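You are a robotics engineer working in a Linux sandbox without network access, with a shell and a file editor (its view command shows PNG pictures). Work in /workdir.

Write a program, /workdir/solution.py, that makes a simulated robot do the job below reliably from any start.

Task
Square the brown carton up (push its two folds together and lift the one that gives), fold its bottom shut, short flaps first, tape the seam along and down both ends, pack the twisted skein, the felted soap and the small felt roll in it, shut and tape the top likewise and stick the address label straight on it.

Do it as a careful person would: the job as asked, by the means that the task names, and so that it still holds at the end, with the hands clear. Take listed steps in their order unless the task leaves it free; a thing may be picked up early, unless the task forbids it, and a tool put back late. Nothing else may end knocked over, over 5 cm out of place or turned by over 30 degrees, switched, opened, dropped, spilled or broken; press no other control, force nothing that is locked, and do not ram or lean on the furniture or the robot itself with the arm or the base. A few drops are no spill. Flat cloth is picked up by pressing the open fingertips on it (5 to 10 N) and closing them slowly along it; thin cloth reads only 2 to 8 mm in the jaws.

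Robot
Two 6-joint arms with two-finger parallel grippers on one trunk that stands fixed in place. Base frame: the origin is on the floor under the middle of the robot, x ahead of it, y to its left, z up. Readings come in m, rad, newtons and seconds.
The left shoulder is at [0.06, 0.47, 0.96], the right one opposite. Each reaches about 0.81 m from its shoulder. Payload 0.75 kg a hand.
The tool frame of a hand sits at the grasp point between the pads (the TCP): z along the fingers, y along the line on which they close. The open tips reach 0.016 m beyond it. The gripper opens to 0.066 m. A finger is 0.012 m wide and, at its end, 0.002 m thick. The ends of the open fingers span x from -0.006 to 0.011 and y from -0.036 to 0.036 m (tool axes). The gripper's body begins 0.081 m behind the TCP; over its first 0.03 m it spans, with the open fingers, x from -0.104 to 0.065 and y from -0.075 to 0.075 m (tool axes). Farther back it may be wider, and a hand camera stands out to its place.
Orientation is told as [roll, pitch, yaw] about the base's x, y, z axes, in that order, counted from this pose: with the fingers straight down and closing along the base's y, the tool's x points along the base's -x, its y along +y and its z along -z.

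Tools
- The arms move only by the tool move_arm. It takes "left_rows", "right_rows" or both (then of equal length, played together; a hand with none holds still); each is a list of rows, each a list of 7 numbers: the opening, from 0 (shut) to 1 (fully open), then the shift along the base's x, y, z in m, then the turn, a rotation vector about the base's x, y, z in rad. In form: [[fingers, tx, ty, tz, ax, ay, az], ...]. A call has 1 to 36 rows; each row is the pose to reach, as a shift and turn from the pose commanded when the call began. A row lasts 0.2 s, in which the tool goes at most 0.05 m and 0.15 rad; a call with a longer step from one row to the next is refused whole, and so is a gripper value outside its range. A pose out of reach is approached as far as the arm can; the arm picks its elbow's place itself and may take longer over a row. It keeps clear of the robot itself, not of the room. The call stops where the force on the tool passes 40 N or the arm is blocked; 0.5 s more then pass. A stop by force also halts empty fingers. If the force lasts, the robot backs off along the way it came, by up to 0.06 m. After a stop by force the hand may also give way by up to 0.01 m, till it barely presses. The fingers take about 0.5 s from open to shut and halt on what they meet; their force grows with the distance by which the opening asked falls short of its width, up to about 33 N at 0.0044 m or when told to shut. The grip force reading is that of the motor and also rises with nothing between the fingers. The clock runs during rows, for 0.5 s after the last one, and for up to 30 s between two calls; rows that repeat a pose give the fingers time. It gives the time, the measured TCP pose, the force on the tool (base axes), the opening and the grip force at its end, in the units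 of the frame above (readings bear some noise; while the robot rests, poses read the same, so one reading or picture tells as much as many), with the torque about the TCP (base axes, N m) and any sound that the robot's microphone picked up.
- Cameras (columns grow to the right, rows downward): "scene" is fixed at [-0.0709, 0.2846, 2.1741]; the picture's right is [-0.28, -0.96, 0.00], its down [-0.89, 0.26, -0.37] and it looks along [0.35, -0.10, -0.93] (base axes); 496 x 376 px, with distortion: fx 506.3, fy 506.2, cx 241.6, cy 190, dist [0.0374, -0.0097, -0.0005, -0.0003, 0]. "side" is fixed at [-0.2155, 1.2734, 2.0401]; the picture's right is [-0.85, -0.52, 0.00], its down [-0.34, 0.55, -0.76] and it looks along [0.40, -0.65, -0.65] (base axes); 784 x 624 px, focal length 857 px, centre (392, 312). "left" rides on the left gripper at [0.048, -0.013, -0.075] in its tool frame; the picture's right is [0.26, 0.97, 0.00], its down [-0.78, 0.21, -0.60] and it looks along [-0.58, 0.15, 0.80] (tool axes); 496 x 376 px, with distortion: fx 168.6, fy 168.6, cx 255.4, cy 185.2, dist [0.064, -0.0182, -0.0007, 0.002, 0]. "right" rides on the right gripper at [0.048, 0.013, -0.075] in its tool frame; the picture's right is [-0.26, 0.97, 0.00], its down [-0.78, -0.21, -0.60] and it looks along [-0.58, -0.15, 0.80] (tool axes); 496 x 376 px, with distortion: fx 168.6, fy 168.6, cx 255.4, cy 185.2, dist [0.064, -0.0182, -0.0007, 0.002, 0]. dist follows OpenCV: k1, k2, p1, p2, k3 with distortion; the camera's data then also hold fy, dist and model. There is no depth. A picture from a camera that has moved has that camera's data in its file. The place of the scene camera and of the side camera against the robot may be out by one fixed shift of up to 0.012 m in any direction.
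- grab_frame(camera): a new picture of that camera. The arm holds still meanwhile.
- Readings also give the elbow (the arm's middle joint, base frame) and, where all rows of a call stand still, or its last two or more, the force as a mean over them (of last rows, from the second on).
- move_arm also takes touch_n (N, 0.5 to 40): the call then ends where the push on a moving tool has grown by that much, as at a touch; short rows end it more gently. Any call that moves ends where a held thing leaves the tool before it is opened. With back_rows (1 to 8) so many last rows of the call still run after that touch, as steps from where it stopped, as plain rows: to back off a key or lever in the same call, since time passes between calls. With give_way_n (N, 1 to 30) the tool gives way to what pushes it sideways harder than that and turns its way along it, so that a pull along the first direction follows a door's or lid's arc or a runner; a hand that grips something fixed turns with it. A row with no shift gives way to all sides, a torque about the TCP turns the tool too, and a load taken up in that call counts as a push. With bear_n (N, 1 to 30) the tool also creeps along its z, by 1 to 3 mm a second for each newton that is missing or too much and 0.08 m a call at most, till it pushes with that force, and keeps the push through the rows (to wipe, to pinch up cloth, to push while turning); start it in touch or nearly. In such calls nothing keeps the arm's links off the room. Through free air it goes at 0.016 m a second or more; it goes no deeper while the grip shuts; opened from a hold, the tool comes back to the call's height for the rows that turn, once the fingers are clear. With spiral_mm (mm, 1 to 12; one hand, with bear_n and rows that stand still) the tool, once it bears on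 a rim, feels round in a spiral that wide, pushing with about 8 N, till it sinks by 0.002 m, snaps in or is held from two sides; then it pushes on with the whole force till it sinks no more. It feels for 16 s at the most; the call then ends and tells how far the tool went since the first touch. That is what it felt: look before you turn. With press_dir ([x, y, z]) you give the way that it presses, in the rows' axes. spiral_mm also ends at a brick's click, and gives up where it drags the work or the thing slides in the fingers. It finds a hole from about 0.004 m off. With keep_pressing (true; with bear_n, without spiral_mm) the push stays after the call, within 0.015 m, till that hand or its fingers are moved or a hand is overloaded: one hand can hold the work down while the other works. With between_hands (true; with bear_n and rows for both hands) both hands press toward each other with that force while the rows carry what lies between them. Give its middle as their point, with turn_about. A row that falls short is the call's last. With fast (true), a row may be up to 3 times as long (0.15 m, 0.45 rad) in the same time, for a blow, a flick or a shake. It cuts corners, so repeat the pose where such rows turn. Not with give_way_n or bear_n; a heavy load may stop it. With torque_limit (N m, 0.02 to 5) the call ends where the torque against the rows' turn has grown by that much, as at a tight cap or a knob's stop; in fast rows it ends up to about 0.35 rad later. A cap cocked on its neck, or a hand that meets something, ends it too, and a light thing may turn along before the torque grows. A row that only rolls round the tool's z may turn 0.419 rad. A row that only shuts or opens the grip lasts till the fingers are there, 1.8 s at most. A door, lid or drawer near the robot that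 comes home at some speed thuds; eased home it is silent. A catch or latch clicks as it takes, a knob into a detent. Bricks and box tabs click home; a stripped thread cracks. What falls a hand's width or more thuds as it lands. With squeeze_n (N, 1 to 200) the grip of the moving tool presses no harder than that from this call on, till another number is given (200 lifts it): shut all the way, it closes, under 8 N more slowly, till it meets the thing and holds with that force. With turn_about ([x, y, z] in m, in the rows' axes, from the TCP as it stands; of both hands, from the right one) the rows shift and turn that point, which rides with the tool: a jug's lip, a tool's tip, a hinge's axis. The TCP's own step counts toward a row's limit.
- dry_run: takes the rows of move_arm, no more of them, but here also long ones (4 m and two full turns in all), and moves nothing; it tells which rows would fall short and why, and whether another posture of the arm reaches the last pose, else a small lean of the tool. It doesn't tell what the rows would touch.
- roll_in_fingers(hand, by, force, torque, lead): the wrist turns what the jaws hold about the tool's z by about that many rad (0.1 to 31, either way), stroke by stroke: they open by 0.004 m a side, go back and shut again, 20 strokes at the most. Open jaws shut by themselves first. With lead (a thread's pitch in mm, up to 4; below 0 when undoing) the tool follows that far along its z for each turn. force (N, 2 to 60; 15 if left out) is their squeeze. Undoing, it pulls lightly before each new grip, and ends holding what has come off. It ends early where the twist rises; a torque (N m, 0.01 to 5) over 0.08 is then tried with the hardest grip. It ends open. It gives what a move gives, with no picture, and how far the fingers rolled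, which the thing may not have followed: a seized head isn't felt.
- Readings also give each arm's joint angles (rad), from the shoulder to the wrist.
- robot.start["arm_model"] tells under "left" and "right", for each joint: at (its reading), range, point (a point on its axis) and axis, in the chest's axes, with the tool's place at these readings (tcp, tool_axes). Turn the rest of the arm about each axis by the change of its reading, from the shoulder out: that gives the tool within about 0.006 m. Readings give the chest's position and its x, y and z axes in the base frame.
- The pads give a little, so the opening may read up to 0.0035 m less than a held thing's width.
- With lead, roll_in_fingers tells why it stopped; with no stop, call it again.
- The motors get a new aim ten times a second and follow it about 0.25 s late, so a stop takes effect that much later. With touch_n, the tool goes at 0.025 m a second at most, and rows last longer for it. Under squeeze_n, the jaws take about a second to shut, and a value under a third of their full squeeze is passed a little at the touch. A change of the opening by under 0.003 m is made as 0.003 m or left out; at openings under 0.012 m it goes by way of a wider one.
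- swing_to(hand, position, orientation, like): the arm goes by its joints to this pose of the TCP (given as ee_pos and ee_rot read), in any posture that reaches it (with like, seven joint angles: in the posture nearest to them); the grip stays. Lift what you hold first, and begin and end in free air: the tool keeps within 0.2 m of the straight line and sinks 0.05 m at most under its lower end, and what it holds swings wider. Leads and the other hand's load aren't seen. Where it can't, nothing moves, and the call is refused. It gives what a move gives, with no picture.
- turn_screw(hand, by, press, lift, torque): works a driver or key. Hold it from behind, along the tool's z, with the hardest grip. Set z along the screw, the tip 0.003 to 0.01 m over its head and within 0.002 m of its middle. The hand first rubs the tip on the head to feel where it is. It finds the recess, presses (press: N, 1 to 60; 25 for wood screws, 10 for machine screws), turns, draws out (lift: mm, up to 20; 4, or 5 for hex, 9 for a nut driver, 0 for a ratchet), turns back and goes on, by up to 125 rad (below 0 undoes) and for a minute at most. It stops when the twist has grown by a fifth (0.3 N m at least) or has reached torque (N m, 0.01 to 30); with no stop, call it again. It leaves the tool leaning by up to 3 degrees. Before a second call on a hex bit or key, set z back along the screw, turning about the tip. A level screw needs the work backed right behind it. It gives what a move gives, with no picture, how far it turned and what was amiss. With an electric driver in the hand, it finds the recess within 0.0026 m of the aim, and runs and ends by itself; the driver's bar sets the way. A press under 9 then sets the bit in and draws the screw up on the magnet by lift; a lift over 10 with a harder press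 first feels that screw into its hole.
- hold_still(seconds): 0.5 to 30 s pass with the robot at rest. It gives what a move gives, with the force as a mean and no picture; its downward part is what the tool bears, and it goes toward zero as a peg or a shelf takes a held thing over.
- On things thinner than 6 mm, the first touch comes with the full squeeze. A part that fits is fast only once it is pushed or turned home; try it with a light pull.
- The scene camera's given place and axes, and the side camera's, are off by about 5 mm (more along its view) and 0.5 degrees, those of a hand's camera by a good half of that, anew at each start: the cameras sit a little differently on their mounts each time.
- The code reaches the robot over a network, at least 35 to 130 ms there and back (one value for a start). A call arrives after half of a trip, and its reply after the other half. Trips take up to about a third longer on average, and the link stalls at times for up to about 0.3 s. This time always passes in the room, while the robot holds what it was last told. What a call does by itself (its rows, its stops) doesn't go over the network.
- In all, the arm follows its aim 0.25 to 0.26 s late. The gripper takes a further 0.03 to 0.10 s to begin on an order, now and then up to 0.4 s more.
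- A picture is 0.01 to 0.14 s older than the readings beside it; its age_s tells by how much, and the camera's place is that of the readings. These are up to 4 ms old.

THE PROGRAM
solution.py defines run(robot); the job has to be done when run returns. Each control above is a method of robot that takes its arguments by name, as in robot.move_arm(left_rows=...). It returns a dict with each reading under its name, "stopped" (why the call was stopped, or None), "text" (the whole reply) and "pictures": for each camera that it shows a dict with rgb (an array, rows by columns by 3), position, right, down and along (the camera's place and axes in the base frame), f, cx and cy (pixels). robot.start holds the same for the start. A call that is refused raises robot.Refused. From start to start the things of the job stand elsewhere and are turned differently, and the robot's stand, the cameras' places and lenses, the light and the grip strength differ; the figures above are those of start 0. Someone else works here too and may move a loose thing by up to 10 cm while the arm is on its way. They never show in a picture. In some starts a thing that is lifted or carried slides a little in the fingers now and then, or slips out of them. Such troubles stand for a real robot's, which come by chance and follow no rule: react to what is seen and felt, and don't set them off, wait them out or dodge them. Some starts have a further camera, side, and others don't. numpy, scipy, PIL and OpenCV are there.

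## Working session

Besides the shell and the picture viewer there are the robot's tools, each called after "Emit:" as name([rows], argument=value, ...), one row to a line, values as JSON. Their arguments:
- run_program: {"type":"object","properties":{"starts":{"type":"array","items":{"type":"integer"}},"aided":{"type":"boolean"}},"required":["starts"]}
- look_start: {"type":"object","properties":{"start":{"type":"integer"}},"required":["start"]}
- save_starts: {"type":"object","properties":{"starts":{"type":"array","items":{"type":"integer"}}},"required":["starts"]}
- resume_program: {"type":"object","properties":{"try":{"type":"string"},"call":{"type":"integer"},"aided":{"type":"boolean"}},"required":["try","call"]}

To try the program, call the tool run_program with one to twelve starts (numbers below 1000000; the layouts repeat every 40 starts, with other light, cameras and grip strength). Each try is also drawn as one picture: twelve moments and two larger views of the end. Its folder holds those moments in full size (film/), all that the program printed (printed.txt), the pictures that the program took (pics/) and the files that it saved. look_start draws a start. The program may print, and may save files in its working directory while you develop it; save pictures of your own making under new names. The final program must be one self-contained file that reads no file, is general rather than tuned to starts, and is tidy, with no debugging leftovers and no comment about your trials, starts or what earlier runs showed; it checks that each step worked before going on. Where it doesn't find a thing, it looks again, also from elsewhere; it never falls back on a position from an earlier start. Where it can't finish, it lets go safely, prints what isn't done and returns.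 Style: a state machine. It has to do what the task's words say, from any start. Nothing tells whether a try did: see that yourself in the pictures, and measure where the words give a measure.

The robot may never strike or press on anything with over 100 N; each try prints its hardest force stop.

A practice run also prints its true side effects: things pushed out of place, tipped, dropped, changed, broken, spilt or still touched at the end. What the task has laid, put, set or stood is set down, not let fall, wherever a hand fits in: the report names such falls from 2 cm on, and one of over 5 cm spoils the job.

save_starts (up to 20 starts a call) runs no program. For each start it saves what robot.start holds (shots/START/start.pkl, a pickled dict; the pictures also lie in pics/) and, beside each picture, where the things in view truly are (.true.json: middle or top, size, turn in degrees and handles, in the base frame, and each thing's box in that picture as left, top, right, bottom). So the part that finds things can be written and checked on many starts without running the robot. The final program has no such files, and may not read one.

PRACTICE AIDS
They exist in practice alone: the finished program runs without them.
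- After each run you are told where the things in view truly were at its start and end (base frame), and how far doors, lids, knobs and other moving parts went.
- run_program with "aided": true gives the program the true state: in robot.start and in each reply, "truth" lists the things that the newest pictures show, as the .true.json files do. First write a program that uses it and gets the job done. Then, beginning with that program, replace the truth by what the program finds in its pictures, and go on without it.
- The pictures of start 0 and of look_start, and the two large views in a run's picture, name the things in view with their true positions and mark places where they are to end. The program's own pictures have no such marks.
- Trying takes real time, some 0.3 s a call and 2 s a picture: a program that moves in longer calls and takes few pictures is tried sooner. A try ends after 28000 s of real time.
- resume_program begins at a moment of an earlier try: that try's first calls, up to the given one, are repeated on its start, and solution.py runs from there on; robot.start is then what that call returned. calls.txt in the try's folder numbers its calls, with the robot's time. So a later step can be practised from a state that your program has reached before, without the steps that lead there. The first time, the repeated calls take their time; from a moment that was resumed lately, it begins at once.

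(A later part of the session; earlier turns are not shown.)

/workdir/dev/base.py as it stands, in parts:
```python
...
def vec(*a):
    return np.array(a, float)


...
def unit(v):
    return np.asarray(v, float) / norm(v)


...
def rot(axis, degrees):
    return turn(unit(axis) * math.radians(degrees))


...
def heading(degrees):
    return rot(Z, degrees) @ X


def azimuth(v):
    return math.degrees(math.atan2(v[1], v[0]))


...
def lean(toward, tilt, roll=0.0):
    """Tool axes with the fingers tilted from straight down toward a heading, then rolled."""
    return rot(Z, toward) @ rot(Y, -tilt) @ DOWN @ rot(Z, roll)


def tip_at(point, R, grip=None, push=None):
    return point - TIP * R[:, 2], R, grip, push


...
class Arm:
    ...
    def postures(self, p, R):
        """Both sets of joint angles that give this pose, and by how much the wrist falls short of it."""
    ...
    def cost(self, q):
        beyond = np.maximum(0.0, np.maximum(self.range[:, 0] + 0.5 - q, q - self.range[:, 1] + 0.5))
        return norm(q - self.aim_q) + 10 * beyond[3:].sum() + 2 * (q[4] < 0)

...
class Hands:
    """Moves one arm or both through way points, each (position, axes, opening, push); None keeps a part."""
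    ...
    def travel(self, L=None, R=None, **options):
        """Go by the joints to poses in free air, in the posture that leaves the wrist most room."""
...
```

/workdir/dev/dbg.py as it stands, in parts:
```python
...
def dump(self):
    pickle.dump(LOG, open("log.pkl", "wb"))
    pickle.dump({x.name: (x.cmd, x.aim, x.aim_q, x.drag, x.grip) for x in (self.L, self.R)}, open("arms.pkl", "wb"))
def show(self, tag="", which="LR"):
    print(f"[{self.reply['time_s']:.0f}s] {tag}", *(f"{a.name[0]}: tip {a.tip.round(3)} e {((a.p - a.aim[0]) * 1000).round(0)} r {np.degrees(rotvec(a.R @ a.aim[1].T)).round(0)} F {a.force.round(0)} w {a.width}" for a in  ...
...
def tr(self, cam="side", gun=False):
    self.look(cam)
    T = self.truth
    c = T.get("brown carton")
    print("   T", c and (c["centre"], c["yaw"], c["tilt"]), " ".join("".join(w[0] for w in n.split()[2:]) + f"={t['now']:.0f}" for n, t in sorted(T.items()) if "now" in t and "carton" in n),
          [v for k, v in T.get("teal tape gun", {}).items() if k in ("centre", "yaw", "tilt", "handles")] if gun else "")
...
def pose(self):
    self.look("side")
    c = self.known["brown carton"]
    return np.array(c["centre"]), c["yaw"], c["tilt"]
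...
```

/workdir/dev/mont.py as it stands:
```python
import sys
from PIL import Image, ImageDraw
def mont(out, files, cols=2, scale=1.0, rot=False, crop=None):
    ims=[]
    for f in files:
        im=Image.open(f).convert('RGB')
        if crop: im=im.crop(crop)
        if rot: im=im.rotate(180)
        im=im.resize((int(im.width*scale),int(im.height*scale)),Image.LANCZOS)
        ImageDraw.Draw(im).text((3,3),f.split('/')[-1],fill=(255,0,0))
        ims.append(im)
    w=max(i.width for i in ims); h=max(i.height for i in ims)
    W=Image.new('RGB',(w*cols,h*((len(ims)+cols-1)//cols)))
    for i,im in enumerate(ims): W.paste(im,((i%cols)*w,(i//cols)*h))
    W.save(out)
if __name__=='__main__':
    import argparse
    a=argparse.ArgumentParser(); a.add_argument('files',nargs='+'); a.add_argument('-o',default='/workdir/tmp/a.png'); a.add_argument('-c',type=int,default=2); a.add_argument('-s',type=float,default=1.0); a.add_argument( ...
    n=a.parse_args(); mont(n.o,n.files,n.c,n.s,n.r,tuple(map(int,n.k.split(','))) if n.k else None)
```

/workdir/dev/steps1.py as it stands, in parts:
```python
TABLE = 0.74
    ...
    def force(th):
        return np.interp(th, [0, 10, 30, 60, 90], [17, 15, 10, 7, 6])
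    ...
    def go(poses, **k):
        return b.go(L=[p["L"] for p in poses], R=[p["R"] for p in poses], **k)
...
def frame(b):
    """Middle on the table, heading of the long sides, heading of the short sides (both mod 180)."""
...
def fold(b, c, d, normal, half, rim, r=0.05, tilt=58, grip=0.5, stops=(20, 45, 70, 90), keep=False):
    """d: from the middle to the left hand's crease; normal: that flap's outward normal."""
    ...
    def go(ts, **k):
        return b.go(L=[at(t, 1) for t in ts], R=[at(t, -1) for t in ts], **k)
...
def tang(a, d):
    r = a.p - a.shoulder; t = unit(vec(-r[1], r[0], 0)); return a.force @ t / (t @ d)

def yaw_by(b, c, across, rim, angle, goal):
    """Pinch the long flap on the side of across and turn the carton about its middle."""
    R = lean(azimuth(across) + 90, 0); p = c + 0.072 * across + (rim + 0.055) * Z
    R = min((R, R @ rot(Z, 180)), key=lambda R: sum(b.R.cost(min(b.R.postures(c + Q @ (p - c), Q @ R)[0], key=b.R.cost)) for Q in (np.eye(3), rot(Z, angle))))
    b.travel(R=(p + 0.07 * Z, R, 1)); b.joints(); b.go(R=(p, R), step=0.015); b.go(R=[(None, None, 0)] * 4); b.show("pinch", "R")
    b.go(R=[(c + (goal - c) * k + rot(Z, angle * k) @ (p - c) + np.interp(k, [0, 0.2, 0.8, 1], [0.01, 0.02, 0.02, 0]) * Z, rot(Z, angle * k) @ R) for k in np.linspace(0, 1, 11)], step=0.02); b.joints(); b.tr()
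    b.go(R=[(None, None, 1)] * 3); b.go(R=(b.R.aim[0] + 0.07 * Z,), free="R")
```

Emit:
resume_program(try="030_start2", call=35, aided=true)

```text
start 2: the program ran to its end; ended at 97 s after 38 calls; force stops 0; side effects: order back bottom is still touched; order front bottom is still touched; picture: runs/033_start2/film.png
truly, at the start (base frame, m): brown carton middle [0.379, 0.138, 0.742], turned -82.0 degrees; twisted skein middle [0.294, 0.369, 0.758], turned -112.0 degrees; brown carton inside top [0.335, 0.132, 0.813], turned -82.0 degrees; felted soap middle [0.41, 0.369, 0.756], turned 144.0 degrees; small felt roll middle [0.496, 0.365, 0.759], turned -94.0 degrees; address label middle [0.541, -0.487, 0.815], turned -92.0 degrees; brown carton back bottom flap middle [0.312, -0.013, 0.751], turned to 0.0 degrees (shut 90.0, open 0.0); brown carton back wall middle [0.398, -0.001, 0.751], turned to 178.0 degrees (shut 90.0, open 0.0); leaflet middle [0.634, 0.27, 0.887], turned -90.0 degrees; brown carton left wall middle [0.374, 0.172, 0.748], turned to 2.0 degrees (shut 90.0, open 0.0); brown carton left top flap middle [0.456, 0.184, 0.748], turned to 0.0 degrees (shut 90.0, open 0.0); brown carton front bottom flap middle [0.293, 0.126, 0.742], turned to 0.0 degrees (shut 90.0, open 0.0); brown carton left bottom flap middle [0.292, 0.161, 0.748], turned to 0.0 degrees (shut 90.0, open 0.0); brown carton back top flap middle [0.483, 0.011, 0.751], turned to 0.0 degrees (shut 90.0, open 0.0); brown carton front top flap middle [0.464, 0.149, 0.742], turned to 0.0 degrees (shut 90.0, open 0.0); teal tape gun middle [0.481, -0.309, 0.769], turned -6.0 degrees
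truly, at the end (base frame, m): brown carton middle [0.342, 0.026, 0.861], turned -48.0 degrees; twisted skein middle [0.294, 0.369, 0.758], turned -112.0 degrees; brown carton inside top [0.396, 0.074, 0.906], turned -48.0 degrees; felted soap middle [0.41, 0.369, 0.756], turned 144.0 degrees; small felt roll middle [0.496, 0.365, 0.759], turned -94.0 degrees; address label middle [0.541, -0.487, 0.815], turned -92.0 degrees; brown carton front bottom flap middle [0.343, 0.027, 0.948], turned to 1.6 degrees (shut 90.0, open 0.0); brown carton back bottom flap middle [0.464, -0.044, 0.948], turned to 2.1 degrees (shut 90.0, open 0.0); brown carton back wall middle [0.465, -0.043, 0.861], turned to 162.6 degrees (shut 90.0, open 0.0); brown carton left bottom flap middle [0.335, 0.072, 0.944], turned to -0.4 degrees (shut 90.0, open 0.0); brown carton right bottom flap middle [0.472, -0.089, 0.944], turned to -0.8 degrees (shut 90.0, open 0.0); brown carton left wall middle [0.335, 0.072, 0.861], turned to 17.4 degrees (shut 90.0, open 0.0); brown carton right wall middle [0.472, -0.089, 0.861], turned to 17.4 degrees (shut 90.0, open 0.0); brown carton front top flap middle [0.342, 0.027, 0.775], turned to 0.7 degrees (shut 90.0, open 0.0); brown carton back top flap middle [0.464, -0.043, 0.775], turned to 0.9 degrees (shut 90.0, open 0.0); brown carton left top flap middle [0.335, 0.072, 0.779], turned to -0.0 degrees (shut 90.0, open 0.0)
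truly, parts that move: brown carton back bottom flap turns from 90 (shut) to 0 (open) degrees: 0 at the start, -1.4 to 2.2 on the way, 2.1 at the end; brown carton back wall turns from 90 (shut) to 0 (open) degrees: 178 at the start, 104.2 to 178 on the way, 162.6 at the end; brown carton left wall turns from 90 (shut) to 0 (open) degrees: 2 at the start, 2 to 75.8 on the way, 17.4 at the end; brown carton left top flap turns from 90 (shut) to 0 (open) degrees: 0 at the start, 0 to 0 on the way, -0 at the end; brown carton front bottom flap turns from 90 (shut) to 0 (open) degrees: 0 at the start, -2.8 to 1.8 on the way, 1.6 at the end; brown carton left bottom flap turns from 90 (shut) to 0 (open) degrees: 0 at the start, -0.4 to 4.1 on the way, -0.4 at the end; brown carton back top flap turns from 90 (shut) to 0 (open) degrees: 0 at the start, 0 to 0.9 on the way, 0.9 at the end; brown carton front top flap turns from 90 (shut) to 0 (open) degrees: 0 at the start, -4.6 to 1.8 on the way, 0.7 at the end
0.3, 0.005, 0.861], -34.0, 90) bbf=-1 bw=148 fbf=-3 ftf=-5 lbf=3 ltf=-0 lw=32 rbf=3 rtf=-0 rw=32 
   T ([0.292, -0.043, 0.861], -43.0, 90) bbf=-1 bw=114 fbf=-2 ftf=-1 lbf=1 ltf=-0 lw=66 rbf=1 rtf=-0 rw=66 
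[ 0.3576 -0.0136  0.74  ] -43.0 23.499999999999996
   q [ 0.1  -0.04  2.08  1.05  1.36 -2.  ] [ 1.07  0.46  0.99  0.    1.68 -0.91]
[77s] pinch r: tip [ 0.293 -0.043  0.949] e [ 2. -1. -1.] r [-0. -0. -0.] F [ 3.  6. 10.] w 0.0023
   q [ 0.1  -0.04  2.08  1.05  1.36 -2.  ] [ 0.97  0.51  1.15 -0.    1.49 -1.58]
   T ([0.346, -0.058, 0.864], -31.0, 90) bbf=-1 bw=110 fbf=-1 ftf=1 lbf=1 ltf=-0 lw=70 rbf=1 rtf=-0 rw=70 
[ 0.4015 -0.0121  0.74  ] -29.999999999999996 40.20000000000002
   q [ 0.42  0.84  0.66  1.01  1.69 -1.57] [ 0.89 -0.21  2.22  0.84  0.19 -0.92]
[91s] 10 5.9 -5.1 l: tip [0.456 0.034 0.958] e [ 3.  4. -3.] r [0. 0. 1.] F [14. -7. -0.] w 0.033 r: tip [ 0.348 -0.056  0.959] e [-1. -2. -2.] r [ 0.  0. -0.] F [-4. -6.  0.] w 0.033
   T ([0.342, -0.049, 0.861], -31.0, 90) bbf=1 btf=1 bw=113 fbf=2 ftf=1 lbf=1 ltf=-0 lw=67 rbf=1 rw=67 
[92s] 20 3.6 -4.1 l: tip [0.452 0.028 0.958] e [ 3.  5. -2.] r [0. 0. 1.] F [ 5. -0. -1.] w 0.033 r: tip [ 0.353 -0.048  0.959] e [-1. -1. -1.] r [ 0.  0. -0.] F [-4. -6.  1.] w 0.033
   T ([0.331, -0.031, 0.861], -32.0, 90) bbf=2 btf=1 bw=126 fbf=2 ftf=1 lbf=1 ltf=-0 lw=54 rbf=1 rw=54 
[93s] 30 0.1 1.3 l: tip [0.449 0.021 0.956] e [ 4.  5. -1.] r [0. 0. 1.] F [-2.  2.  1.] w 0.033 r: tip [ 0.357 -0.041  0.956] e [-1. -1. -1.] r [-0.  0. -0.] F [-3. -5.  1.] w 0.033
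   T ([0.327, -0.017, 0.861], -34.0, 90) bbf=2 btf=1 bw=136 fbf=2 ftf=1 lbf=1 ltf=-0 lw=44 rbf=0 rw=44 
[94s] 45 1.9 -1.6 l: tip [0.445 0.01  0.953] e [5. 4. 3.] r [-0. -0.  1.] F [1. 2. 3.] w 0.033 r: tip [ 0.363 -0.032  0.95 ] e [-1. -1. -1.] r [ 0.  0. -1.] F [-4. -6.  2.] w 0.033
   T ([0.328, -0.002, 0.861], -36.0, 90) bbf=2 btf=1 bw=147 fbf=2 ftf=1 lbf=0 ltf=-0 lw=33 rbf=-0 rw=33 
[96s] 70 2.6 -8.2 l: tip [ 0.438 -0.002  0.937] e [6. 4. 4.] r [-0. -0.  1.] F [2. 1. 2.] w 0.0329 r: tip [ 0.369 -0.019  0.932] e [-1. -1. -2.] r [ 0.  0. -0.] F [-4. -7.  2.] w 0.0329
   T ([0.338, 0.022, 0.861], -47.0, 89) bbf=2 btf=1 bw=159 fbf=2 ftf=1 lbf=-0 ltf=-0 lw=21 rbf=-1 rw=21 
[97s] 90 1.9 4.9 l: tip [ 0.437 -0.004  0.922] e [7. 6. 6.] r [-0. -0.  1.] F [2. 0. 2.] w 0.0329 r: tip [ 0.371 -0.015  0.916] e [-2. -1. -1.] r [ 0.  0. -0.] F [-5. -7.  2.] w 0.0329
   T ([0.342, 0.026, 0.861], -48.0, 90) bbf=2 btf=1 bw=162 fbf=2 ftf=1 lbf=-0 ltf=-0 lw=18 rbf=-1 rw=18
```

```bash
cd /workdir; head -12 runs/033_start2/printed.txt | cut -c1-220
```

```text
[0.3503 0.0062 0.74  ] -84.0 -8.20000000000001
   q [ 0.37  0.01  1.99  1.12  1.16 -1.84] [ 0.48 -0.1   2.12  1.19  0.83 -1.69]
[61s] 20 -0.8 -1.1 l: tip [0.34  0.102 0.957] e [ 2.  3. -1.] r [-0.  1.  0.] F [-4.  4.  2.] w 0.033 r: tip [ 0.365 -0.088  0.957] e [ 2. -1. -1.] r [-0.  0. -0.] F [-3. -4.  2.] w 0.0326
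   T ([0.279, 0.016, 0.861], -64.0, 90) bbf=-1 btf=0 bw=122 fbf=0 lbf=4 ltf=-0 lw=58 rbf=3 rtf=-0 rw=58 
[62s] 45 -2.1 -0.5 l: tip [0.336 0.082 0.949] e [1. 2. 0.] r [-0.  0.  0.] F [-5.  4.  1.] w 0.033 r: tip [ 0.368 -0.069  0.947] e [ 2. -1. -1.] r [-0.  0. -0.] F [-4. -5.  2.] w 0.0326
   T ([0.298, -0.004, 0.861], -41.0, 90) bbf=-1 bw=131 fbf=-0 ftf=1 lbf=2 ltf=-0 lw=49 rbf=1 rtf=-0 rw=49 
[64s] 70 -1.0 -1.1 l: tip [0.334 0.069 0.933] e [1. 2. 2.] r [-0.  0. -0.] F [-6.  6.  2.] w 0.0328 r: tip [ 0.375 -0.055  0.942] e [ 8. -1. 10.] r [ 1. -1. -0.] F [-3. -5.  8.] w 0.0327
   T ([0.299, 0.001, 0.861], -36.0, 90) bbf=-1 bw=143 fbf=-2 ftf=-2 lbf=2 ltf=-0 lw=37 rbf=2 rtf=-0 rw=37 
[65s] 90 2.5 -3.8 l: tip [0.334 0.064 0.917] e [2. 3. 2.] r [-0. -0.  0.] F [1. 1. 3.] w 0.033 r: tip [ 0.379 -0.048  0.934] e [10.  0. 19.] r [ 2. -3. -0.] F [-2. -5. 16.] w 0.0327
   T ([0.3, 0.005, 0.861], -34.0, 90) bbf=-1 bw=148 fbf=-3 ftf=-5 lbf=3 ltf=-0 lw=32 rbf=3 rtf=-0 rw=32 
   T ([0.292, -0.043, 0.861], -43.0, 90) bbf=-1 bw=114 fbf=-2 ftf=-1 lbf=1 ltf=-0 lw=66 rbf=1 rtf=-0 rw=66 
[ 0.3576 -0.0136  0.74  ] -43.0 23.499999999999996
```

```bash
cd /workdir; ls runs/033_start2/pics | grep png | head -20; python3 dev/mont.py -c 3 -s 1.3 -k 200,150,520,450 $(ls runs/033_start2/pics/*side.png | head -6)
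```

```text
047_side.png
052_side.png
054_side.png
057_side.png
059_side.png
062_side.png
065_side.png
071_side.png
075_side.png
080_side.png
082_side.png
084_side.png
087_side.png
089_side.png
091_side.png
```

View /workdir/tmp/a.png

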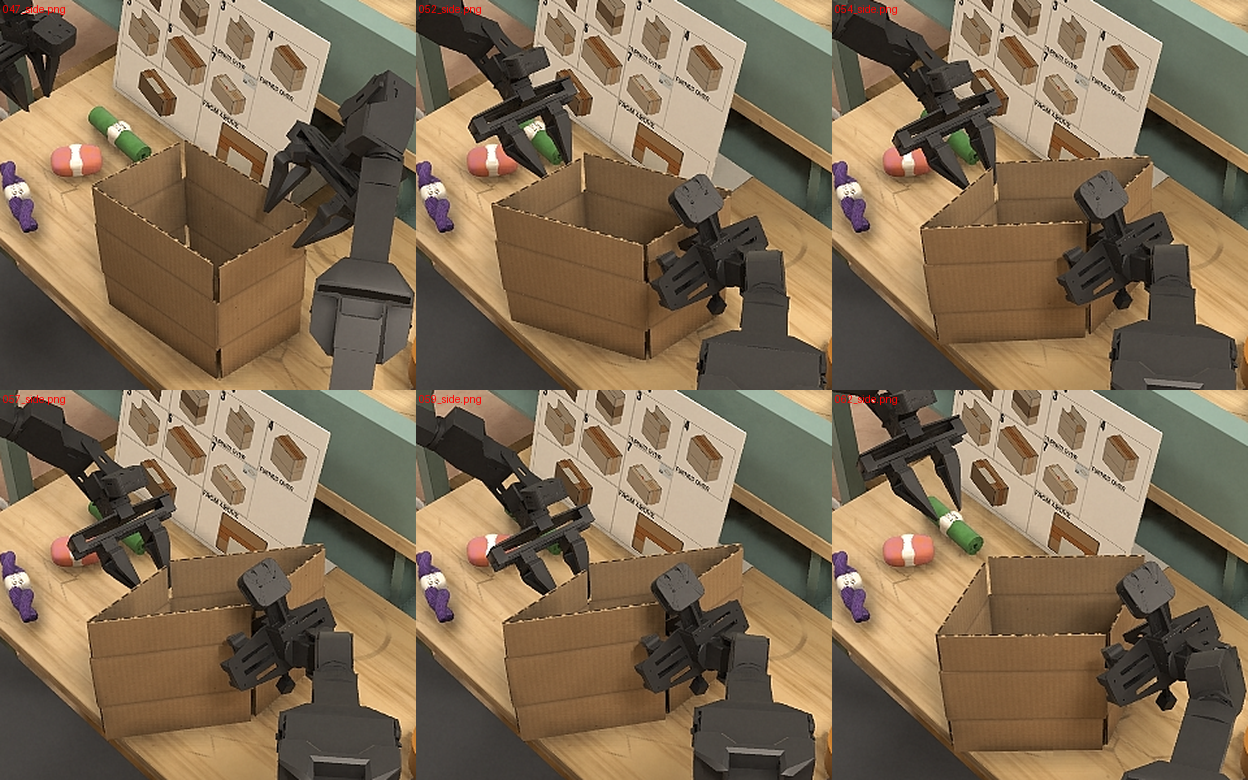

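```bash
cd /workdir/dev; cat > e16.py <<'EOF'
def run(robot):
    b = Hands(robot)
    c, yaw, _ = b.pose(); e = heading(yaw)
    p = c + 0.15 * e; p[2] = 0.752
    t = unit(np.cross(Z, p - b.R.shoulder)); az = azimuth(t) - 90
    def slide(tag, R, grip, f):
        b.go(R=tip_at(p + 0.03 * Z, R, grip, 0 * Z), free="R")
        b.go(R=tip_at(p, R, grip, -f * Z), step=0.008); c0 = b.pose()[0]
        out = []
        for d in (0.01, 0.02, 0.03, 0.02, 0.01, 0, -0.01):
            b.go(R=tip_at(p + d * t, R), step=0.005); out.append(f"{tang(b.R, t):.1f}/{b.R.force[2]:.0f}")
            if d == 0.03: c1 = b.pose()[0]
        print(tag, f, *out, "carton moved", (c1 - c0).round(3))
        b.go(R=tip_at(p + 0.03 * Z, R, grip, 0 * Z), free="R")
    slide("free 15 shut", lean(az, 15), 0, 12)
    slide("free 15 open", lean(az, 15), 1, 12)
    slide("free 55 open", lean(az, 55), 1, 12)
    q = c - 0.06 * e; q[2] = 0.75
    b.go(L=tip_at(q + 0.03 * Z, lean(-60, 20), 1), free="L"); b.go(L=tip_at(q, lean(-60, 20), 1, -28 * Z), step=0.008)
    slide("held 15 shut", lean(az, 15), 0, 8)
    slide("held 15 open", lean(az, 15), 1, 8)
    slide("held 55 open", lean(az, 55), 0.5, 8)
    slide("held 55 shut", lean(az, 55), 0, 8)
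EOF
cat base.py dbg.py gunlib.py steps1.py e16.py > ../solution.py
```

```text
(no output)
```

Emit:
run_program(starts=[2], aided=true)

```text
start 2: the program ran to its end; ended at 88 s after 87 calls; force stops 1, the hardest at 41 N; side effects: order left is still touched; picture: runs/034_start2/film.png
truly, at the start (base frame, m): brown carton middle [0.379, 0.138, 0.742], turned -82.0 degrees; twisted skein middle [0.294, 0.369, 0.758], turned -112.0 degrees; brown carton inside top [0.335, 0.132, 0.813], turned -82.0 degrees; felted soap middle [0.41, 0.369, 0.756], turned 144.0 degrees; small felt roll middle [0.496, 0.365, 0.759], turned -94.0 degrees; address label middle [0.541, -0.487, 0.815], turned -92.0 degrees; brown carton back bottom flap middle [0.312, -0.013, 0.751], turned to 0.0 degrees (shut 90.0, open 0.0); brown carton back wall middle [0.398, -0.001, 0.751], turned to 178.0 degrees (shut 90.0, open 0.0); leaflet middle [0.634, 0.27, 0.887], turned -90.0 degrees; brown carton left wall middle [0.374, 0.172, 0.748], turned to 2.0 degrees (shut 90.0, open 0.0); brown carton left top flap middle [0.456, 0.184, 0.748], turned to 0.0 degrees (shut 90.0, open 0.0); brown carton front bottom flap middle [0.293, 0.126, 0.742], turned to 0.0 degrees (shut 90.0, open 0.0); brown carton left bottom flap middle [0.292, 0.161, 0.748], turned to 0.0 degrees (shut 90.0, open 0.0); brown carton back top flap middle [0.483, 0.011, 0.751], turned to 0.0 degrees (shut 90.0, open 0.0); brown carton front top flap middle [0.464, 0.149, 0.742], turned to 0.0 degrees (shut 90.0, open 0.0); teal tape gun middle [0.481, -0.309, 0.769], turned -6.0 degrees
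truly, at the end (base frame, m): brown carton middle [0.39, 0.146, 0.742], turned -80.0 degrees; twisted skein middle [0.294, 0.369, 0.758], turned -112.0 degrees; brown carton inside top [0.346, 0.139, 0.813], turned -80.0 degrees; felted soap middle [0.41, 0.369, 0.756], turned 144.0 degrees; small felt roll middle [0.496, 0.365, 0.759], turned -94.0 degrees; address label middle [0.541, -0.487, 0.815], turned -92.0 degrees; brown carton left wall middle [0.384, 0.181, 0.748], turned to 2.0 degrees (shut 90.0, open 0.0); brown carton back wall middle [0.414, 0.009, 0.751], turned to 178.0 degrees (shut 90.0, open 0.0); brown carton back bottom flap middle [0.329, -0.006, 0.751], turned to 0.0 degrees (shut 90.0, open 0.0); brown carton left bottom flap middle [0.303, 0.167, 0.748], turned to -0.0 degrees (shut 90.0, open 0.0); brown carton front bottom flap middle [0.305, 0.132, 0.742], turned to 0.0 degrees (shut 90.0, open 0.0); brown carton left top flap middle [0.465, 0.195, 0.748], turned to -0.0 degrees (shut 90.0, open 0.0); brown carton front top flap middle [0.475, 0.161, 0.742], turned to 0.1 degrees (shut 90.0, open 0.0); brown carton back top flap middle [0.499, 0.023, 0.751], turned to 0.0 degrees (shut 90.0, open 0.0); leaflet middle [0.634, 0.27, 0.887], turned -90.0 degrees; teal tape gun middle [0.481, -0.309, 0.769], turned -6.0 degrees
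truly, parts that move: brown carton back bottom flap turns from 90 (shut) to 0 (open) degrees: 0 at the start, 0 to 0 on the way, 0 at the end; brown carton back wall turns from 90 (shut) to 0 (open) degrees: 178 at the start, 178 to 178 on the way, 178 at the end; brown carton left wall turns from 90 (shut) to 0 (open) degrees: 2 at the start, 2 to 2 on the way, 2 at the end; brown carton left top flap turns from 90 (shut) to 0 (open) degrees: 0 at the start, 0 to 0 on the way, -0 at the end; brown carton front bottom flap turns from 90 (shut) to 0 (open) degrees: 0 at the start, 0 to 0 on the way, 0 at the end; brown carton left bottom flap turns from 90 (shut) to 0 (open) degrees: 0 at the start, 0 to 0 on the way, -0 at the end; brown carton back top flap turns from 90 (shut) to 0 (open) degrees: 0 at the start, 0 to 0 on the way, 0 at the end; brown carton front top flap turns from 90 (shut) to 0 (open) degrees: 0 at the start, 0 to 0.1 on the way, 0.1 at the end
free 15 shut 12 -2.6/22 -3.1/20 -6.9/20 -4.9/16 -1.5/12 0.7/13 2.2/13 carton moved [0.002 0.006 0.   ]
free 15 open 12 -3.4/20 -5.2/18 -7.0/16 -4.9/15 -2.1/12 0.9/9 2.7/8 carton moved [0.001 0.005 0.   ]
free 55 open 12 -1.1/16 -0.6/18 -2.3/15 -0.1/14 1.1/12 3.1/14 3.4/15 carton moved [ 0.     0.    -0.002]
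  STOP stopped in row 12 (left hand): the force on the tool passed its limit at 41 N (the readings are from after the stop); the commanded pose is now the measured one
held 15 shut 8 -1.3/22 -4.2/22 -5.2/21 -4.2/20 -0.5/18 0.8/16 2.2/15 carton moved [0.001 0.001 0.   ]
held 15 open 8 -3.0/20 -4.7/18 -6.4/17 -4.4/12 -1.4/8 0.9/7 1.8/6 carton moved [0.001 0.002 0.   ]
held 55 open 8 -1.0/12 -0.8/13 -1.5/11 1.1/10 2.0/9 4.5/10 4.3/10 carton moved [0. 0. 0.]
held 55 shut 8 -1.0/11 -1.0/12 -1.5/11 0.4/9 0.4/6 -0.1/6 0.0/8 carton moved [0. 0. 0.]
```

```bash
cd /workdir/dev; cat > e17.py <<'EOF'
def run(robot):
    b = Hands(robot); b.L.grip = 0
    b.go(R=[(None, None, 1)] * 3); b.go(L=(b.L.p + 0.08 * Z + 0.05 * Y,), R=(b.R.p + 0.07 * Z - 0.03 * Y,), free="LR")
    c, ya, yb = frame(b); print(c, ya, yb)
    fold(b, c, -heading(ya), heading(yb + 90), 0.105, 0.169)
    b.go(L=(b.L.p + 0.1 * Y,), free="L")
    c, ya, yb = frame(b); print(c, ya, yb)
    yaw_by(b, c, -heading(yb), 0.171, -10 - ya, vec(0.38, 0, TABLE))
    c, ya, yb = frame(b); print(c, ya, yb)
    fold(b, c, heading(yb), heading(ya + 90), 0.07, 0.171, stops=(10, 20, 30, 45, 70, 90), keep=True)
    b.dump()
EOF
cat base.py dbg.py gunlib.py steps1.py e17.py > ../solution.py
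```

```text
(no output)
```

Emit:
resume_program(try="031_start2", call=69, aided=true)

```text
start 2: the program ran to its end; ended at 168 s after 40 calls; force stops 0; side effects: order is still touched; order back bottom is still touched; order front bottom is still touched; picture: runs/035_start2/film.png
truly, at the start (base frame, m): brown carton middle [0.379, 0.138, 0.742], turned -82.0 degrees; twisted skein middle [0.294, 0.369, 0.758], turned -112.0 degrees; brown carton inside top [0.335, 0.132, 0.813], turned -82.0 degrees; felted soap middle [0.41, 0.369, 0.756], turned 144.0 degrees; small felt roll middle [0.496, 0.365, 0.759], turned -94.0 degrees; address label middle [0.541, -0.487, 0.815], turned -92.0 degrees; brown carton back bottom flap middle [0.312, -0.013, 0.751], turned to 0.0 degrees (shut 90.0, open 0.0); brown carton back wall middle [0.398, -0.001, 0.751], turned to 178.0 degrees (shut 90.0, open 0.0); leaflet middle [0.634, 0.27, 0.887], turned -90.0 degrees; brown carton left wall middle [0.374, 0.172, 0.748], turned to 2.0 degrees (shut 90.0, open 0.0); brown carton left top flap middle [0.456, 0.184, 0.748], turned to 0.0 degrees (shut 90.0, open 0.0); brown carton front bottom flap middle [0.293, 0.126, 0.742], turned to 0.0 degrees (shut 90.0, open 0.0); brown carton left bottom flap middle [0.292, 0.161, 0.748], turned to 0.0 degrees (shut 90.0, open 0.0); brown carton back top flap middle [0.483, 0.011, 0.751], turned to 0.0 degrees (shut 90.0, open 0.0); brown carton front top flap middle [0.464, 0.149, 0.742], turned to 0.0 degrees (shut 90.0, open 0.0); teal tape gun middle [0.481, -0.309, 0.769], turned -6.0 degrees
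truly, at the end (base frame, m): brown carton middle [0.299, -0.002, 0.861], turned -12.0 degrees; twisted skein middle [0.294, 0.369, 0.758], turned -112.0 degrees; brown carton inside top [0.314, 0.068, 0.906], turned -12.0 degrees; felted soap middle [0.41, 0.369, 0.756], turned 144.0 degrees; small felt roll middle [0.496, 0.365, 0.759], turned -94.0 degrees; address label middle [0.541, -0.487, 0.815], turned -92.0 degrees; brown carton back bottom flap middle [0.398, 0.076, 0.941], turned to 35.4 degrees (shut 90.0, open 0.0); brown carton front bottom flap middle [0.295, -0.022, 0.942], turned to -33.7 degrees (shut 90.0, open 0.0); brown carton right bottom flap middle [0.462, 0.015, 0.942], turned to -19.0 degrees (shut 90.0, open 0.0); brown carton back wall middle [0.403, 0.096, 0.861], turned to 125.5 degrees (shut 90.0, open 0.0); brown carton right wall middle [0.455, 0.023, 0.861], turned to 54.4 degrees (shut 90.0, open 0.0); brown carton left bottom flap middle [0.265, 0.051, 0.932], turned to 48.6 degrees (shut 90.0, open 0.0); brown carton front top flap middle [0.298, -0.004, 0.775], turned to -2.8 degrees (shut 90.0, open 0.0); brown carton left wall middle [0.247, 0.07, 0.861], turned to 54.4 degrees (shut 90.0, open 0.0); brown carton right top flap middle [0.455, 0.023, 0.779], turned to -0.9 degrees (shut 90.0, open 0.0); brown carton back top flap middle [0.402, 0.092, 0.775], turned to 5.8 degrees (shut 90.0, open 0.0)
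truly, parts that move: brown carton back bottom flap turns from 90 (shut) to 0 (open) degrees: 0 at the start, -1.4 to 35.5 on the way, 35.4 at the end; brown carton back wall turns from 90 (shut) to 0 (open) degrees: 178 at the start, 91.7 to 178 on the way, 125.5 at the end; brown carton left wall turns from 90 (shut) to 0 (open) degrees: 2 at the start, 2 to 88.3 on the way, 54.4 at the end; brown carton left top flap turns from 90 (shut) to 0 (open) degrees: 0 at the start, 0 to 0 on the way, -0 at the end; brown carton front bottom flap turns from 90 (shut) to 0 (open) degrees: 0 at the start, -33.8 to 2.5 on the way, -33.7 at the end; brown carton left bottom flap turns from 90 (shut) to 0 (open) degrees: 0 at the start, 0 to 67.2 on the way, 48.6 at the end; brown carton back top flap turns from 90 (shut) to 0 (open) degrees: 0 at the start, 0 to 7.6 on the way, 5.8 at the end; brown carton front top flap turns from 90 (shut) to 0 (open) degrees: 0 at the start, -2.8 to 0.9 on the way, -2.8 at the end
.599999999999998
   q [ 0.09 -0.04  2.09  1.08  1.3  -1.97] [ 1.18  0.82  0.43 -0.    1.88 -0.26]
  REACH right short by 0.030 going to [0.279 0.055 0.956] q [ 1.18  0.93  0.43  0.    1.78 -0.26]
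[147s] pinch r: tip [0.281 0.056 0.942] e [2. 1. 1.] r [ 0. -0. -0.] F [ -4. -10.  -0.] w 0.0023
  REACH right short by 0.033 going to [ 0.362 -0.07   0.966] q [ 0.92  0.53  1.12  0.    1.49 -1.96]
   q [ 0.09 -0.04  2.09  1.08  1.3  -1.97] [ 0.93  0.53  1.12  0.    1.49 -1.95]
   T ([0.348, -0.058, 0.867], -12.0, 89) bbf=0 bw=94 fbf=-0 ftf=1 lbf=49 ltf=-0 lw=86 rbf=1 rtf=-0 rw=86 
[0.3695 0.0113 0.74  ] -12.0 74.2
   q [ 0.39  0.24  1.69  1.09  1.24 -1.78] [ 0.64 -0.09  2.11  1.23  0.64 -1.58]
[162s] 10 0.2 -0.7 l: tip [0.393 0.082 0.96 ] e [ 5.  6. -1.] r [0. 0. 1.] F [-5.  6.  1.] w 0.033 r: tip [ 0.355 -0.057  0.96 ] e [ 4. -4. -2.] r [ 0.  0. -0.] F [-5. -7.  0.] w 0.033
   T ([0.357, -0.053, 0.861], -12.0, 90) bbf=6 btf=1 bw=92 fbf=2 ftf=1 lbf=49 ltf=-0 lw=88 rbf=1 rw=88 
[163s] 20 6.9 -5.9 l: tip [0.402 0.083 0.959] e [15. 16. -1.] r [ 1. -0.  2.] F [-3. 12.  2.] w 0.033 r: tip [ 0.361 -0.055  0.956] e [  8. -10.  -4.] r [-1.  0. -1.] F [ -8. -14.   0.] w 0.033
   T ([0.359, -0.051, 0.861], -11.0, 90) bbf=6 btf=1 bw=92 fbf=2 ftf=1 lbf=49 ltf=-0 lw=88 rbf=1 rw=88 
[164s] 30 12.0 -11.3 l: tip [0.412 0.086 0.954] e [27. 27. -3.] r [ 1. -1.  3.] F [-3. 18.  3.] w 0.0329 r: tip [ 0.369 -0.052  0.952] e [ 14. -15.  -5.] r [-1.  0. -2.] F [ -8. -19.   2.] w 0.033
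   T ([0.358, -0.046, 0.861], -12.0, 90) bbf=6 btf=1 bw=92 fbf=2 ftf=1 lbf=49 lw=88 rbf=1 rtf=0 rw=88 
[165s] 45 17.5 -18.1 l: tip [0.426 0.089 0.948] e [42. 41. -2.] r [ 1. -1.  6.] F [-1. 22.  4.] w 0.0327 r: tip [ 0.377 -0.048  0.94 ] e [ 20. -22. -11.] r [-1.  1. -3.] F [-10. -25.   2.] w 0.033
   T ([0.352, -0.035, 0.861], -13.0, 90) bbf=10 btf=2 bw=96 fbf=-2 ftf=-0 lbf=49 lw=84 rbf=1 rtf=0 rw=84 
[167s] 70 16.6 -8.2 l: tip [0.426 0.072 0.941] e [45. 38.  7.] r [-0. -1.  6.] F [-0. 20. 10.] w 0.0327 r: tip [ 0.37  -0.029  0.919] e [ 10. -16. -14.] r [-2.  2. -2.] F [-11. -21.  -0.] w 0.0324
   T ([0.298, -0.01, 0.868], -12.0, 93) bbf=35 btf=1 bw=121 fbf=-33 ftf=-0 lbf=51 lw=59 rbf=-16 rtf=0 rw=59 
[168s] 90 22.8 -4.9 l: tip [0.433 0.069 0.94 ] e [53. 40. 23.] r [-2. -1.  8.] F [ 8. 20. 20.] w 0.0323 r: tip [ 0.372 -0.024  0.912] e [ 11. -16.  -5.] r [-1.  1. -2.] F [-16. -26.   8.] w 0.0321
   T ([0.299, -0.002, 0.861], -12.0, 90) bbf=35 btf=6 bw=126 fbf=-34 ftf=-3 lbf=49 lw=54 rbf=-19 rtf=-1 rw=54
```

```bash
cd /workdir; head -12 runs/035_start2/printed.txt | cut -c1-220
```

```text
[0.3609 0.007  0.74  ] -90.0 -3.2999999999999985
   q [ 0.36  0.01  1.98  1.13  1.12 -1.8 ] [ 0.45 -0.05  2.08  1.18  0.92 -1.74]
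[129s] 20 -2.3 1.2 l: tip [0.359 0.101 0.958] e [-1.  0. -0.] r [-0.  0. -0.] F [-5.  4.  1.] w 0.033 r: tip [ 0.362 -0.087  0.955] e [ 0. -1. -3.] r [-0.  0. -0.] F [-5. -4.  0.] w 0.033
   T ([0.293, 0.028, 0.861], -88.0, 90) bbf=-1 bw=94 fbf=-1 ftf=-0 lbf=50 ltf=-0 lw=86 rbf=2 rtf=-0 rw=86 
[130s] 45 0.3 -1.9 l: tip [0.362 0.085 0.95 ] e [3. 4. 1.] r [-0.  0.  0.] F [-4.  6.  2.] w 0.033 r: tip [ 0.366 -0.071  0.946] e [ 3. -4. -3.] r [-0.  0. -1.] F [-4. -7.  1.] w 0.033
   T ([0.295, 0.041, 0.861], -88.0, 90) bbf=-1 bw=94 fbf=-2 ftf=-0 lbf=58 ltf=-0 lw=86 rbf=5 rtf=-0 rw=86 
[132s] 70 1.8 -1.3 l: tip [0.365 0.071 0.938] e [7. 4. 6.] r [-1. -1.  1.] F [-5.  8.  6.] w 0.0328 r: tip [ 0.368 -0.057  0.928] e [ 4. -4. -4.] r [-0.  0. -1.] F [-6. -9.  1.] w 0.0329
   T ([0.294, 0.065, 0.861], -93.0, 90) bbf=0 btf=2 bw=94 fbf=-2 lbf=62 ltf=-0 lw=86 rbf=4 rtf=-0 rw=86 
[133s] 90 6.8 -9.4 l: tip [0.373 0.069 0.932] e [14.  7. 16.] r [-2. -2.  1.] F [ 0.  7. 15.] w 0.0329 r: tip [ 0.373 -0.056  0.91 ] e [ 9. -8. -5.] r [-0.  0. -2.] F [ -1. -10.   3.] w 0.0328
   T ([0.303, 0.069, 0.861], -93.0, 90) bbf=2 btf=8 bw=96 fbf=-7 lbf=67 ltf=-0 lw=84 rbf=2 rtf=-0 rw=84 
   T ([0.29, 0.081, 0.861], -93.0, 90) bbf=0 bw=95 fbf=-2 ftf=0 lbf=49 ltf=-0 lw=85 rbf=1 rtf=-0 rw=85 
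[0.3614 0.0716 0.74  ] -93.0 -7.599999999999998
```

```bash
cd /workdir/dev; cat >> steps1.py <<'EOF'

def crease(b, key, w, n, side, depth=0.024):
    """w: middle of the crease; n: inward; side: level and along the crease, away from the robot."""
    R = lean(azimuth(side), 10)
    def at(x, z, grip=1):
        return tip_at(w + 0.028 * side + (x - 0.036) * n + z * Z, R, grip)
    b.travel(**{key: at(-0.045, 0.11)})
    b.go(**{key: at(-0.035, 0.048)}, free=key)
    for way in ([at(0.0, 0.048), at(0.02, 0.044)], [at(0.038, 0.03), at(0.042, 0.0)], [at(0.042, -depth)]):
        b.go(**{key: way}, step=0.012); b.show("fold", key); b.tr()
    b.go(**{key: [at(0.036, -depth, g) for g in (0.8, 0.6, 0.4, 0.2, 0, 0, 0)]}); b.show("crease", key); b.tr()

def pinch(b, key, p, side, down=4):
    R = lean(azimuth(side), 0); arm = getattr(b, key)
    R = min((R, R @ rot(Z, 180)), key=lambda R: arm.cost(min(arm.postures(p, R)[0], key=arm.cost)))
    b.travel(**{key: (p + 0.07 * Z, R, 1)}); b.go(**{key: (p, R)}, step=0.015); b.go(**{key: [(None, None, 0)] * 4}); b.go(**{key: (None, None, None, -down * Z)})

def let_go(b, keys, up=0.07):
    b.go(**{k: [(None, None, 1, 0 * Z)] * 3 for k in keys}); b.go(**{k: (getattr(b, k).aim[0] + up * Z,) for k in keys}, free=keys)
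EOF
cat > e18.py <<'EOF'
def run(robot):
    b = Hands(robot)
    c, ya, yb = frame(b); print(c, ya, yb)
    pinch(b, "R", c + 0.107 * heading(ya) + 0.225 * Z, heading(yb))
    c, ya, yb = frame(b); print(c, ya, yb)
    crease(b, "L", c - 0.105 * heading(ya) + 0.167 * Z, heading(yb - 90), heading(yb))
    let_go(b, "R", 0.06)
    c, ya, yb = frame(b); print(c, ya, yb)
    crease(b, "R", c + 0.105 * heading(ya) + 0.167 * Z, heading(yb + 90), heading(yb))
    let_go(b, "LR", 0.12); b.tr()
    robot.hold_still(seconds=10); b.tr()
    b.dump()
EOF
cat base.py dbg.py gunlib.py steps1.py e18.py > ../solution.py
```

```text
(no output)
```

Emit:
resume_program(try="030_start2", call=35, aided=true)

```text
start 2: the program ran to its end; ended at 97 s after 34 calls; force stops 0; side effects: none; picture: runs/036_start2/film.png
truly, at the start (base frame, m): brown carton middle [0.379, 0.138, 0.742], turned -82.0 degrees; twisted skein middle [0.294, 0.369, 0.758], turned -112.0 degrees; brown carton inside top [0.335, 0.132, 0.813], turned -82.0 degrees; felted soap middle [0.41, 0.369, 0.756], turned 144.0 degrees; small felt roll middle [0.496, 0.365, 0.759], turned -94.0 degrees; address label middle [0.541, -0.487, 0.815], turned -92.0 degrees; brown carton back bottom flap middle [0.312, -0.013, 0.751], turned to 0.0 degrees (shut 90.0, open 0.0); brown carton back wall middle [0.398, -0.001, 0.751], turned to 178.0 degrees (shut 90.0, open 0.0); leaflet middle [0.634, 0.27, 0.887], turned -90.0 degrees; brown carton left wall middle [0.374, 0.172, 0.748], turned to 2.0 degrees (shut 90.0, open 0.0); brown carton left top flap middle [0.456, 0.184, 0.748], turned to 0.0 degrees (shut 90.0, open 0.0); brown carton front bottom flap middle [0.293, 0.126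, 0.742], turned to 0.0 degrees (shut 90.0, open 0.0); brown carton left bottom flap middle [0.292, 0.161, 0.748], turned to 0.0 degrees (shut 90.0, open 0.0); brown carton back top flap middle [0.483, 0.011, 0.751], turned to 0.0 degrees (shut 90.0, open 0.0); brown carton front top flap middle [0.464, 0.149, 0.742], turned to 0.0 degrees (shut 90.0, open 0.0); teal tape gun middle [0.481, -0.309, 0.769], turned -6.0 degrees
truly, at the end (base frame, m): brown carton middle [0.272, 0.124, 0.861], turned -85.0 degrees; twisted skein middle [0.294, 0.369, 0.758], turned -112.0 degrees; brown carton inside top [0.344, 0.13, 0.906], turned -85.0 degrees; felted soap middle [0.41, 0.369, 0.756], turned 144.0 degrees; small felt roll middle [0.496, 0.365, 0.759], turned -94.0 degrees; address label middle [0.541, -0.487, 0.815], turned -92.0 degrees; brown carton back bottom flap middle [0.417, 0.129, 0.948], turned to -1.4 degrees (shut 90.0, open 0.0); brown carton front bottom flap middle [0.271, 0.124, 0.948], turned to -2.5 degrees (shut 90.0, open 0.0); brown carton right bottom flap middle [0.353, 0.021, 0.944], turned to 1.0 degrees (shut 90.0, open 0.0); brown carton left bottom flap middle [0.336, 0.199, 0.92], turned to 70.2 degrees (shut 90.0, open 0.0); brown carton back wall middle [0.416, 0.129, 0.861], turned to 92.9 degrees (shut 90.0, open 0.0); brown carton right wall middle [0.353, 0.02, 0.861], turned to 87.1 degrees (shut 90.0, open 0.0); brown carton left wall middle [0.335, 0.233, 0.861], turned to 87.1 degrees (shut 90.0, open 0.0); brown carton back top flap middle [0.416, 0.129, 0.775], turned to -0.1 degrees (shut 90.0, open 0.0); brown carton front top flap middle [0.273, 0.124, 0.775], turned to 1.3 degrees (shut 90.0, open 0.0); brown carton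 right top flap middle [0.353, 0.02, 0.779], turned to -0.0 degrees (shut 90.0, open 0.0)
truly, parts that move: brown carton back bottom flap turns from 90 (shut) to 0 (open) degrees: 0 at the start, -1.4 to 0 on the way, -1.4 at the end; brown carton back wall turns from 90 (shut) to 0 (open) degrees: 178 at the start, 92.5 to 178 on the way, 92.9 at the end; brown carton left wall turns from 90 (shut) to 0 (open) degrees: 2 at the start, 2 to 87.5 on the way, 87.1 at the end; brown carton left top flap turns from 90 (shut) to 0 (open) degrees: 0 at the start, 0 to 0 on the way, -0 at the end; brown carton front bottom flap turns from 90 (shut) to 0 (open) degrees: 0 at the start, -15.4 to 1.3 on the way, -2.5 at the end; brown carton left bottom flap turns from 90 (shut) to 0 (open) degrees: 0 at the start, 0 to 120.6 on the way, 70.2 at the end; brown carton back top flap turns from 90 (shut) to 0 (open) degrees: 0 at the start, -1 to 1.9 on the way, -0.1 at the end; brown carton front top flap turns from 90 (shut) to 0 (open) degrees: 0 at the start, 0 to 3.1 on the way, 1.3 at the end
[0.3503 0.0062 0.74  ] -84.0 -8.20000000000001
[0.3466 0.0104 0.74  ] -82.0 -5.599999999999996
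[66s] fold l: tip [0.367 0.134 0.954] e [6. 6. 3.] r [1. 0. 0.] F [-5. 10. -0.] w 0.0655
   T ([0.277, 0.016, 0.862], -83.0, 90) bbf=-1 btf=0 bw=102 fbf=-1 lbf=18 ltf=-0 lw=78 rbf=1 rtf=-0 rw=78 
[67s] fold l: tip [0.371 0.107 0.931] e [11.  2. 24.] r [-2. -2.  1.] F [-2.  6. 22.] w 0.0655
   T ([0.28, 0.014, 0.861], -85.0, 90) bbf=-1 btf=1 bw=100 fbf=-13 lbf=60 ltf=-0 lw=80 rbf=0 rtf=-0 rw=80 
[68s] fold l: tip [0.375 0.102 0.923] e [14. -3. 40.] r [-4. -3.  2.] F [-2.  7. 33.] w 0.0652
   T ([0.282, 0.009, 0.861], -85.0, 90) bbf=-1 btf=2 bw=97 fbf=-15 lbf=71 ltf=-0 lw=83 rbf=2 rtf=-0 rw=83 
[71s] crease l: tip [0.365 0.097 0.915] e [  4. -14.  31.] r [-4. -3. -1.] F [  6. -10.  18.] w 0.0
   T ([0.275, 0.014, 0.861], -86.0, 90) bbf=-1 btf=-1 bw=93 fbf=-3 lbf=82 ltf=-0 lw=87 rbf=-1 rtf=-0 rw=87 
[0.346 0.023 0.74 ] -86.0 1.4999999999999964
[78s] fold r: tip [ 0.387 -0.103  0.954] e [ 5. -5.  3.] r [-0. -0. -1.] F [ -5. -10.   1.] w 0.0655
   T ([0.277, 0.026, 0.87], -86.0, 90) bbf=-1 btf=0 bw=93 fbf=-2 lbf=121 ltf=-0 lw=87 rbf=20 rtf=-0 rw=87 
[80s] fold r: tip [ 0.385 -0.078  0.91 ] e [ 4. -3.  3.] r [ 0. -0. -1.] F [ 1. -2.  4.] w 0.0657
   T ([0.275, 0.074, 0.861], -85.0, 90) bbf=-1 btf=0 bw=93 fbf=-2 lbf=103 ltf=-0 lw=87 rbf=17 rtf=-0 rw=87 
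[81s] fold r: tip [ 0.386 -0.073  0.892] e [4. 1. 9.] r [ 1. -1. -1.] F [ 2.  1. 13.] w 0.0648
   T ([0.275, 0.088, 0.861], -85.0, 90) bbf=-1 btf=0 bw=93 fbf=-2 lbf=88 ltf=-0 lw=87 rbf=10 rtf=-0 rw=87 
[83s] crease r: tip [ 0.384 -0.078  0.892] e [3. 3. 9.] r [ 1. -1. -1.] F [5. 8. 6.] w 0.0
   T ([0.274, 0.087, 0.862], -85.0, 90) bbf=-1 btf=-0 bw=93 fbf=-2 lbf=88 ltf=-0 lw=87 rbf=7 rtf=-0 rw=87 
   T ([0.272, 0.124, 0.861], -85.0, 90) bbf=-1 btf=-0 bw=93 fbf=-2 ftf=1 lbf=70 lw=87 rbf=1 rtf=-0 rw=87 
   T ([0.272, 0.124, 0.861], -85.0, 90) bbf=-1 btf=-0 bw=93 fbf=-2 ftf=1 lbf=70 lw=87 rbf=1 rtf=-0 rw=87
```

```bash
cd /workdir/dev; tail -3 ../runs/036_start2/calls.txt; cat > e19.py <<'EOF'
def run(robot):
    b = Hands(robot)
    c, ya, yb = frame(b); print(c, ya, yb)
    b.go(R=(b.R.p - 0.1 * Y,), free="R")
    p = c - 0.072 * heading(yb) - 0.03 * heading(ya) + 0.225 * Z; R = lean(ya + 180, 0)
    b.travel(L=(p + 0.08 * Z, R, 1)); b.joints(); b.go(L=(p, R), step=0.015); b.go(L=[(None, None, 0)] * 4)
    b.go(L=[(p + 0.01 * Z, R), (p + 0.01 * Z - 0.1 * Y + 0.02 * X, R), (p - 0.1 * Y + 0.02 * X, R, None, -4 * Z)], step=0.015)
    c, ya, yb = frame(b); print(c, ya, yb); b.tr()
    crease(b, "R", c + 0.105 * heading(ya) + 0.167 * Z, heading(yb + 90), heading(yb))
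    let_go(b, "R", 0.12); b.tr()
    robot.hold_still(seconds=10); b.tr()
    b.dump()
EOF
cat base.py dbg.py gunlib.py steps1.py e19.py > ../solution.py
```

```text
67 86.1 s grab_frame
68 96.7 s hold_still
69 96.8 s grab_frame
```

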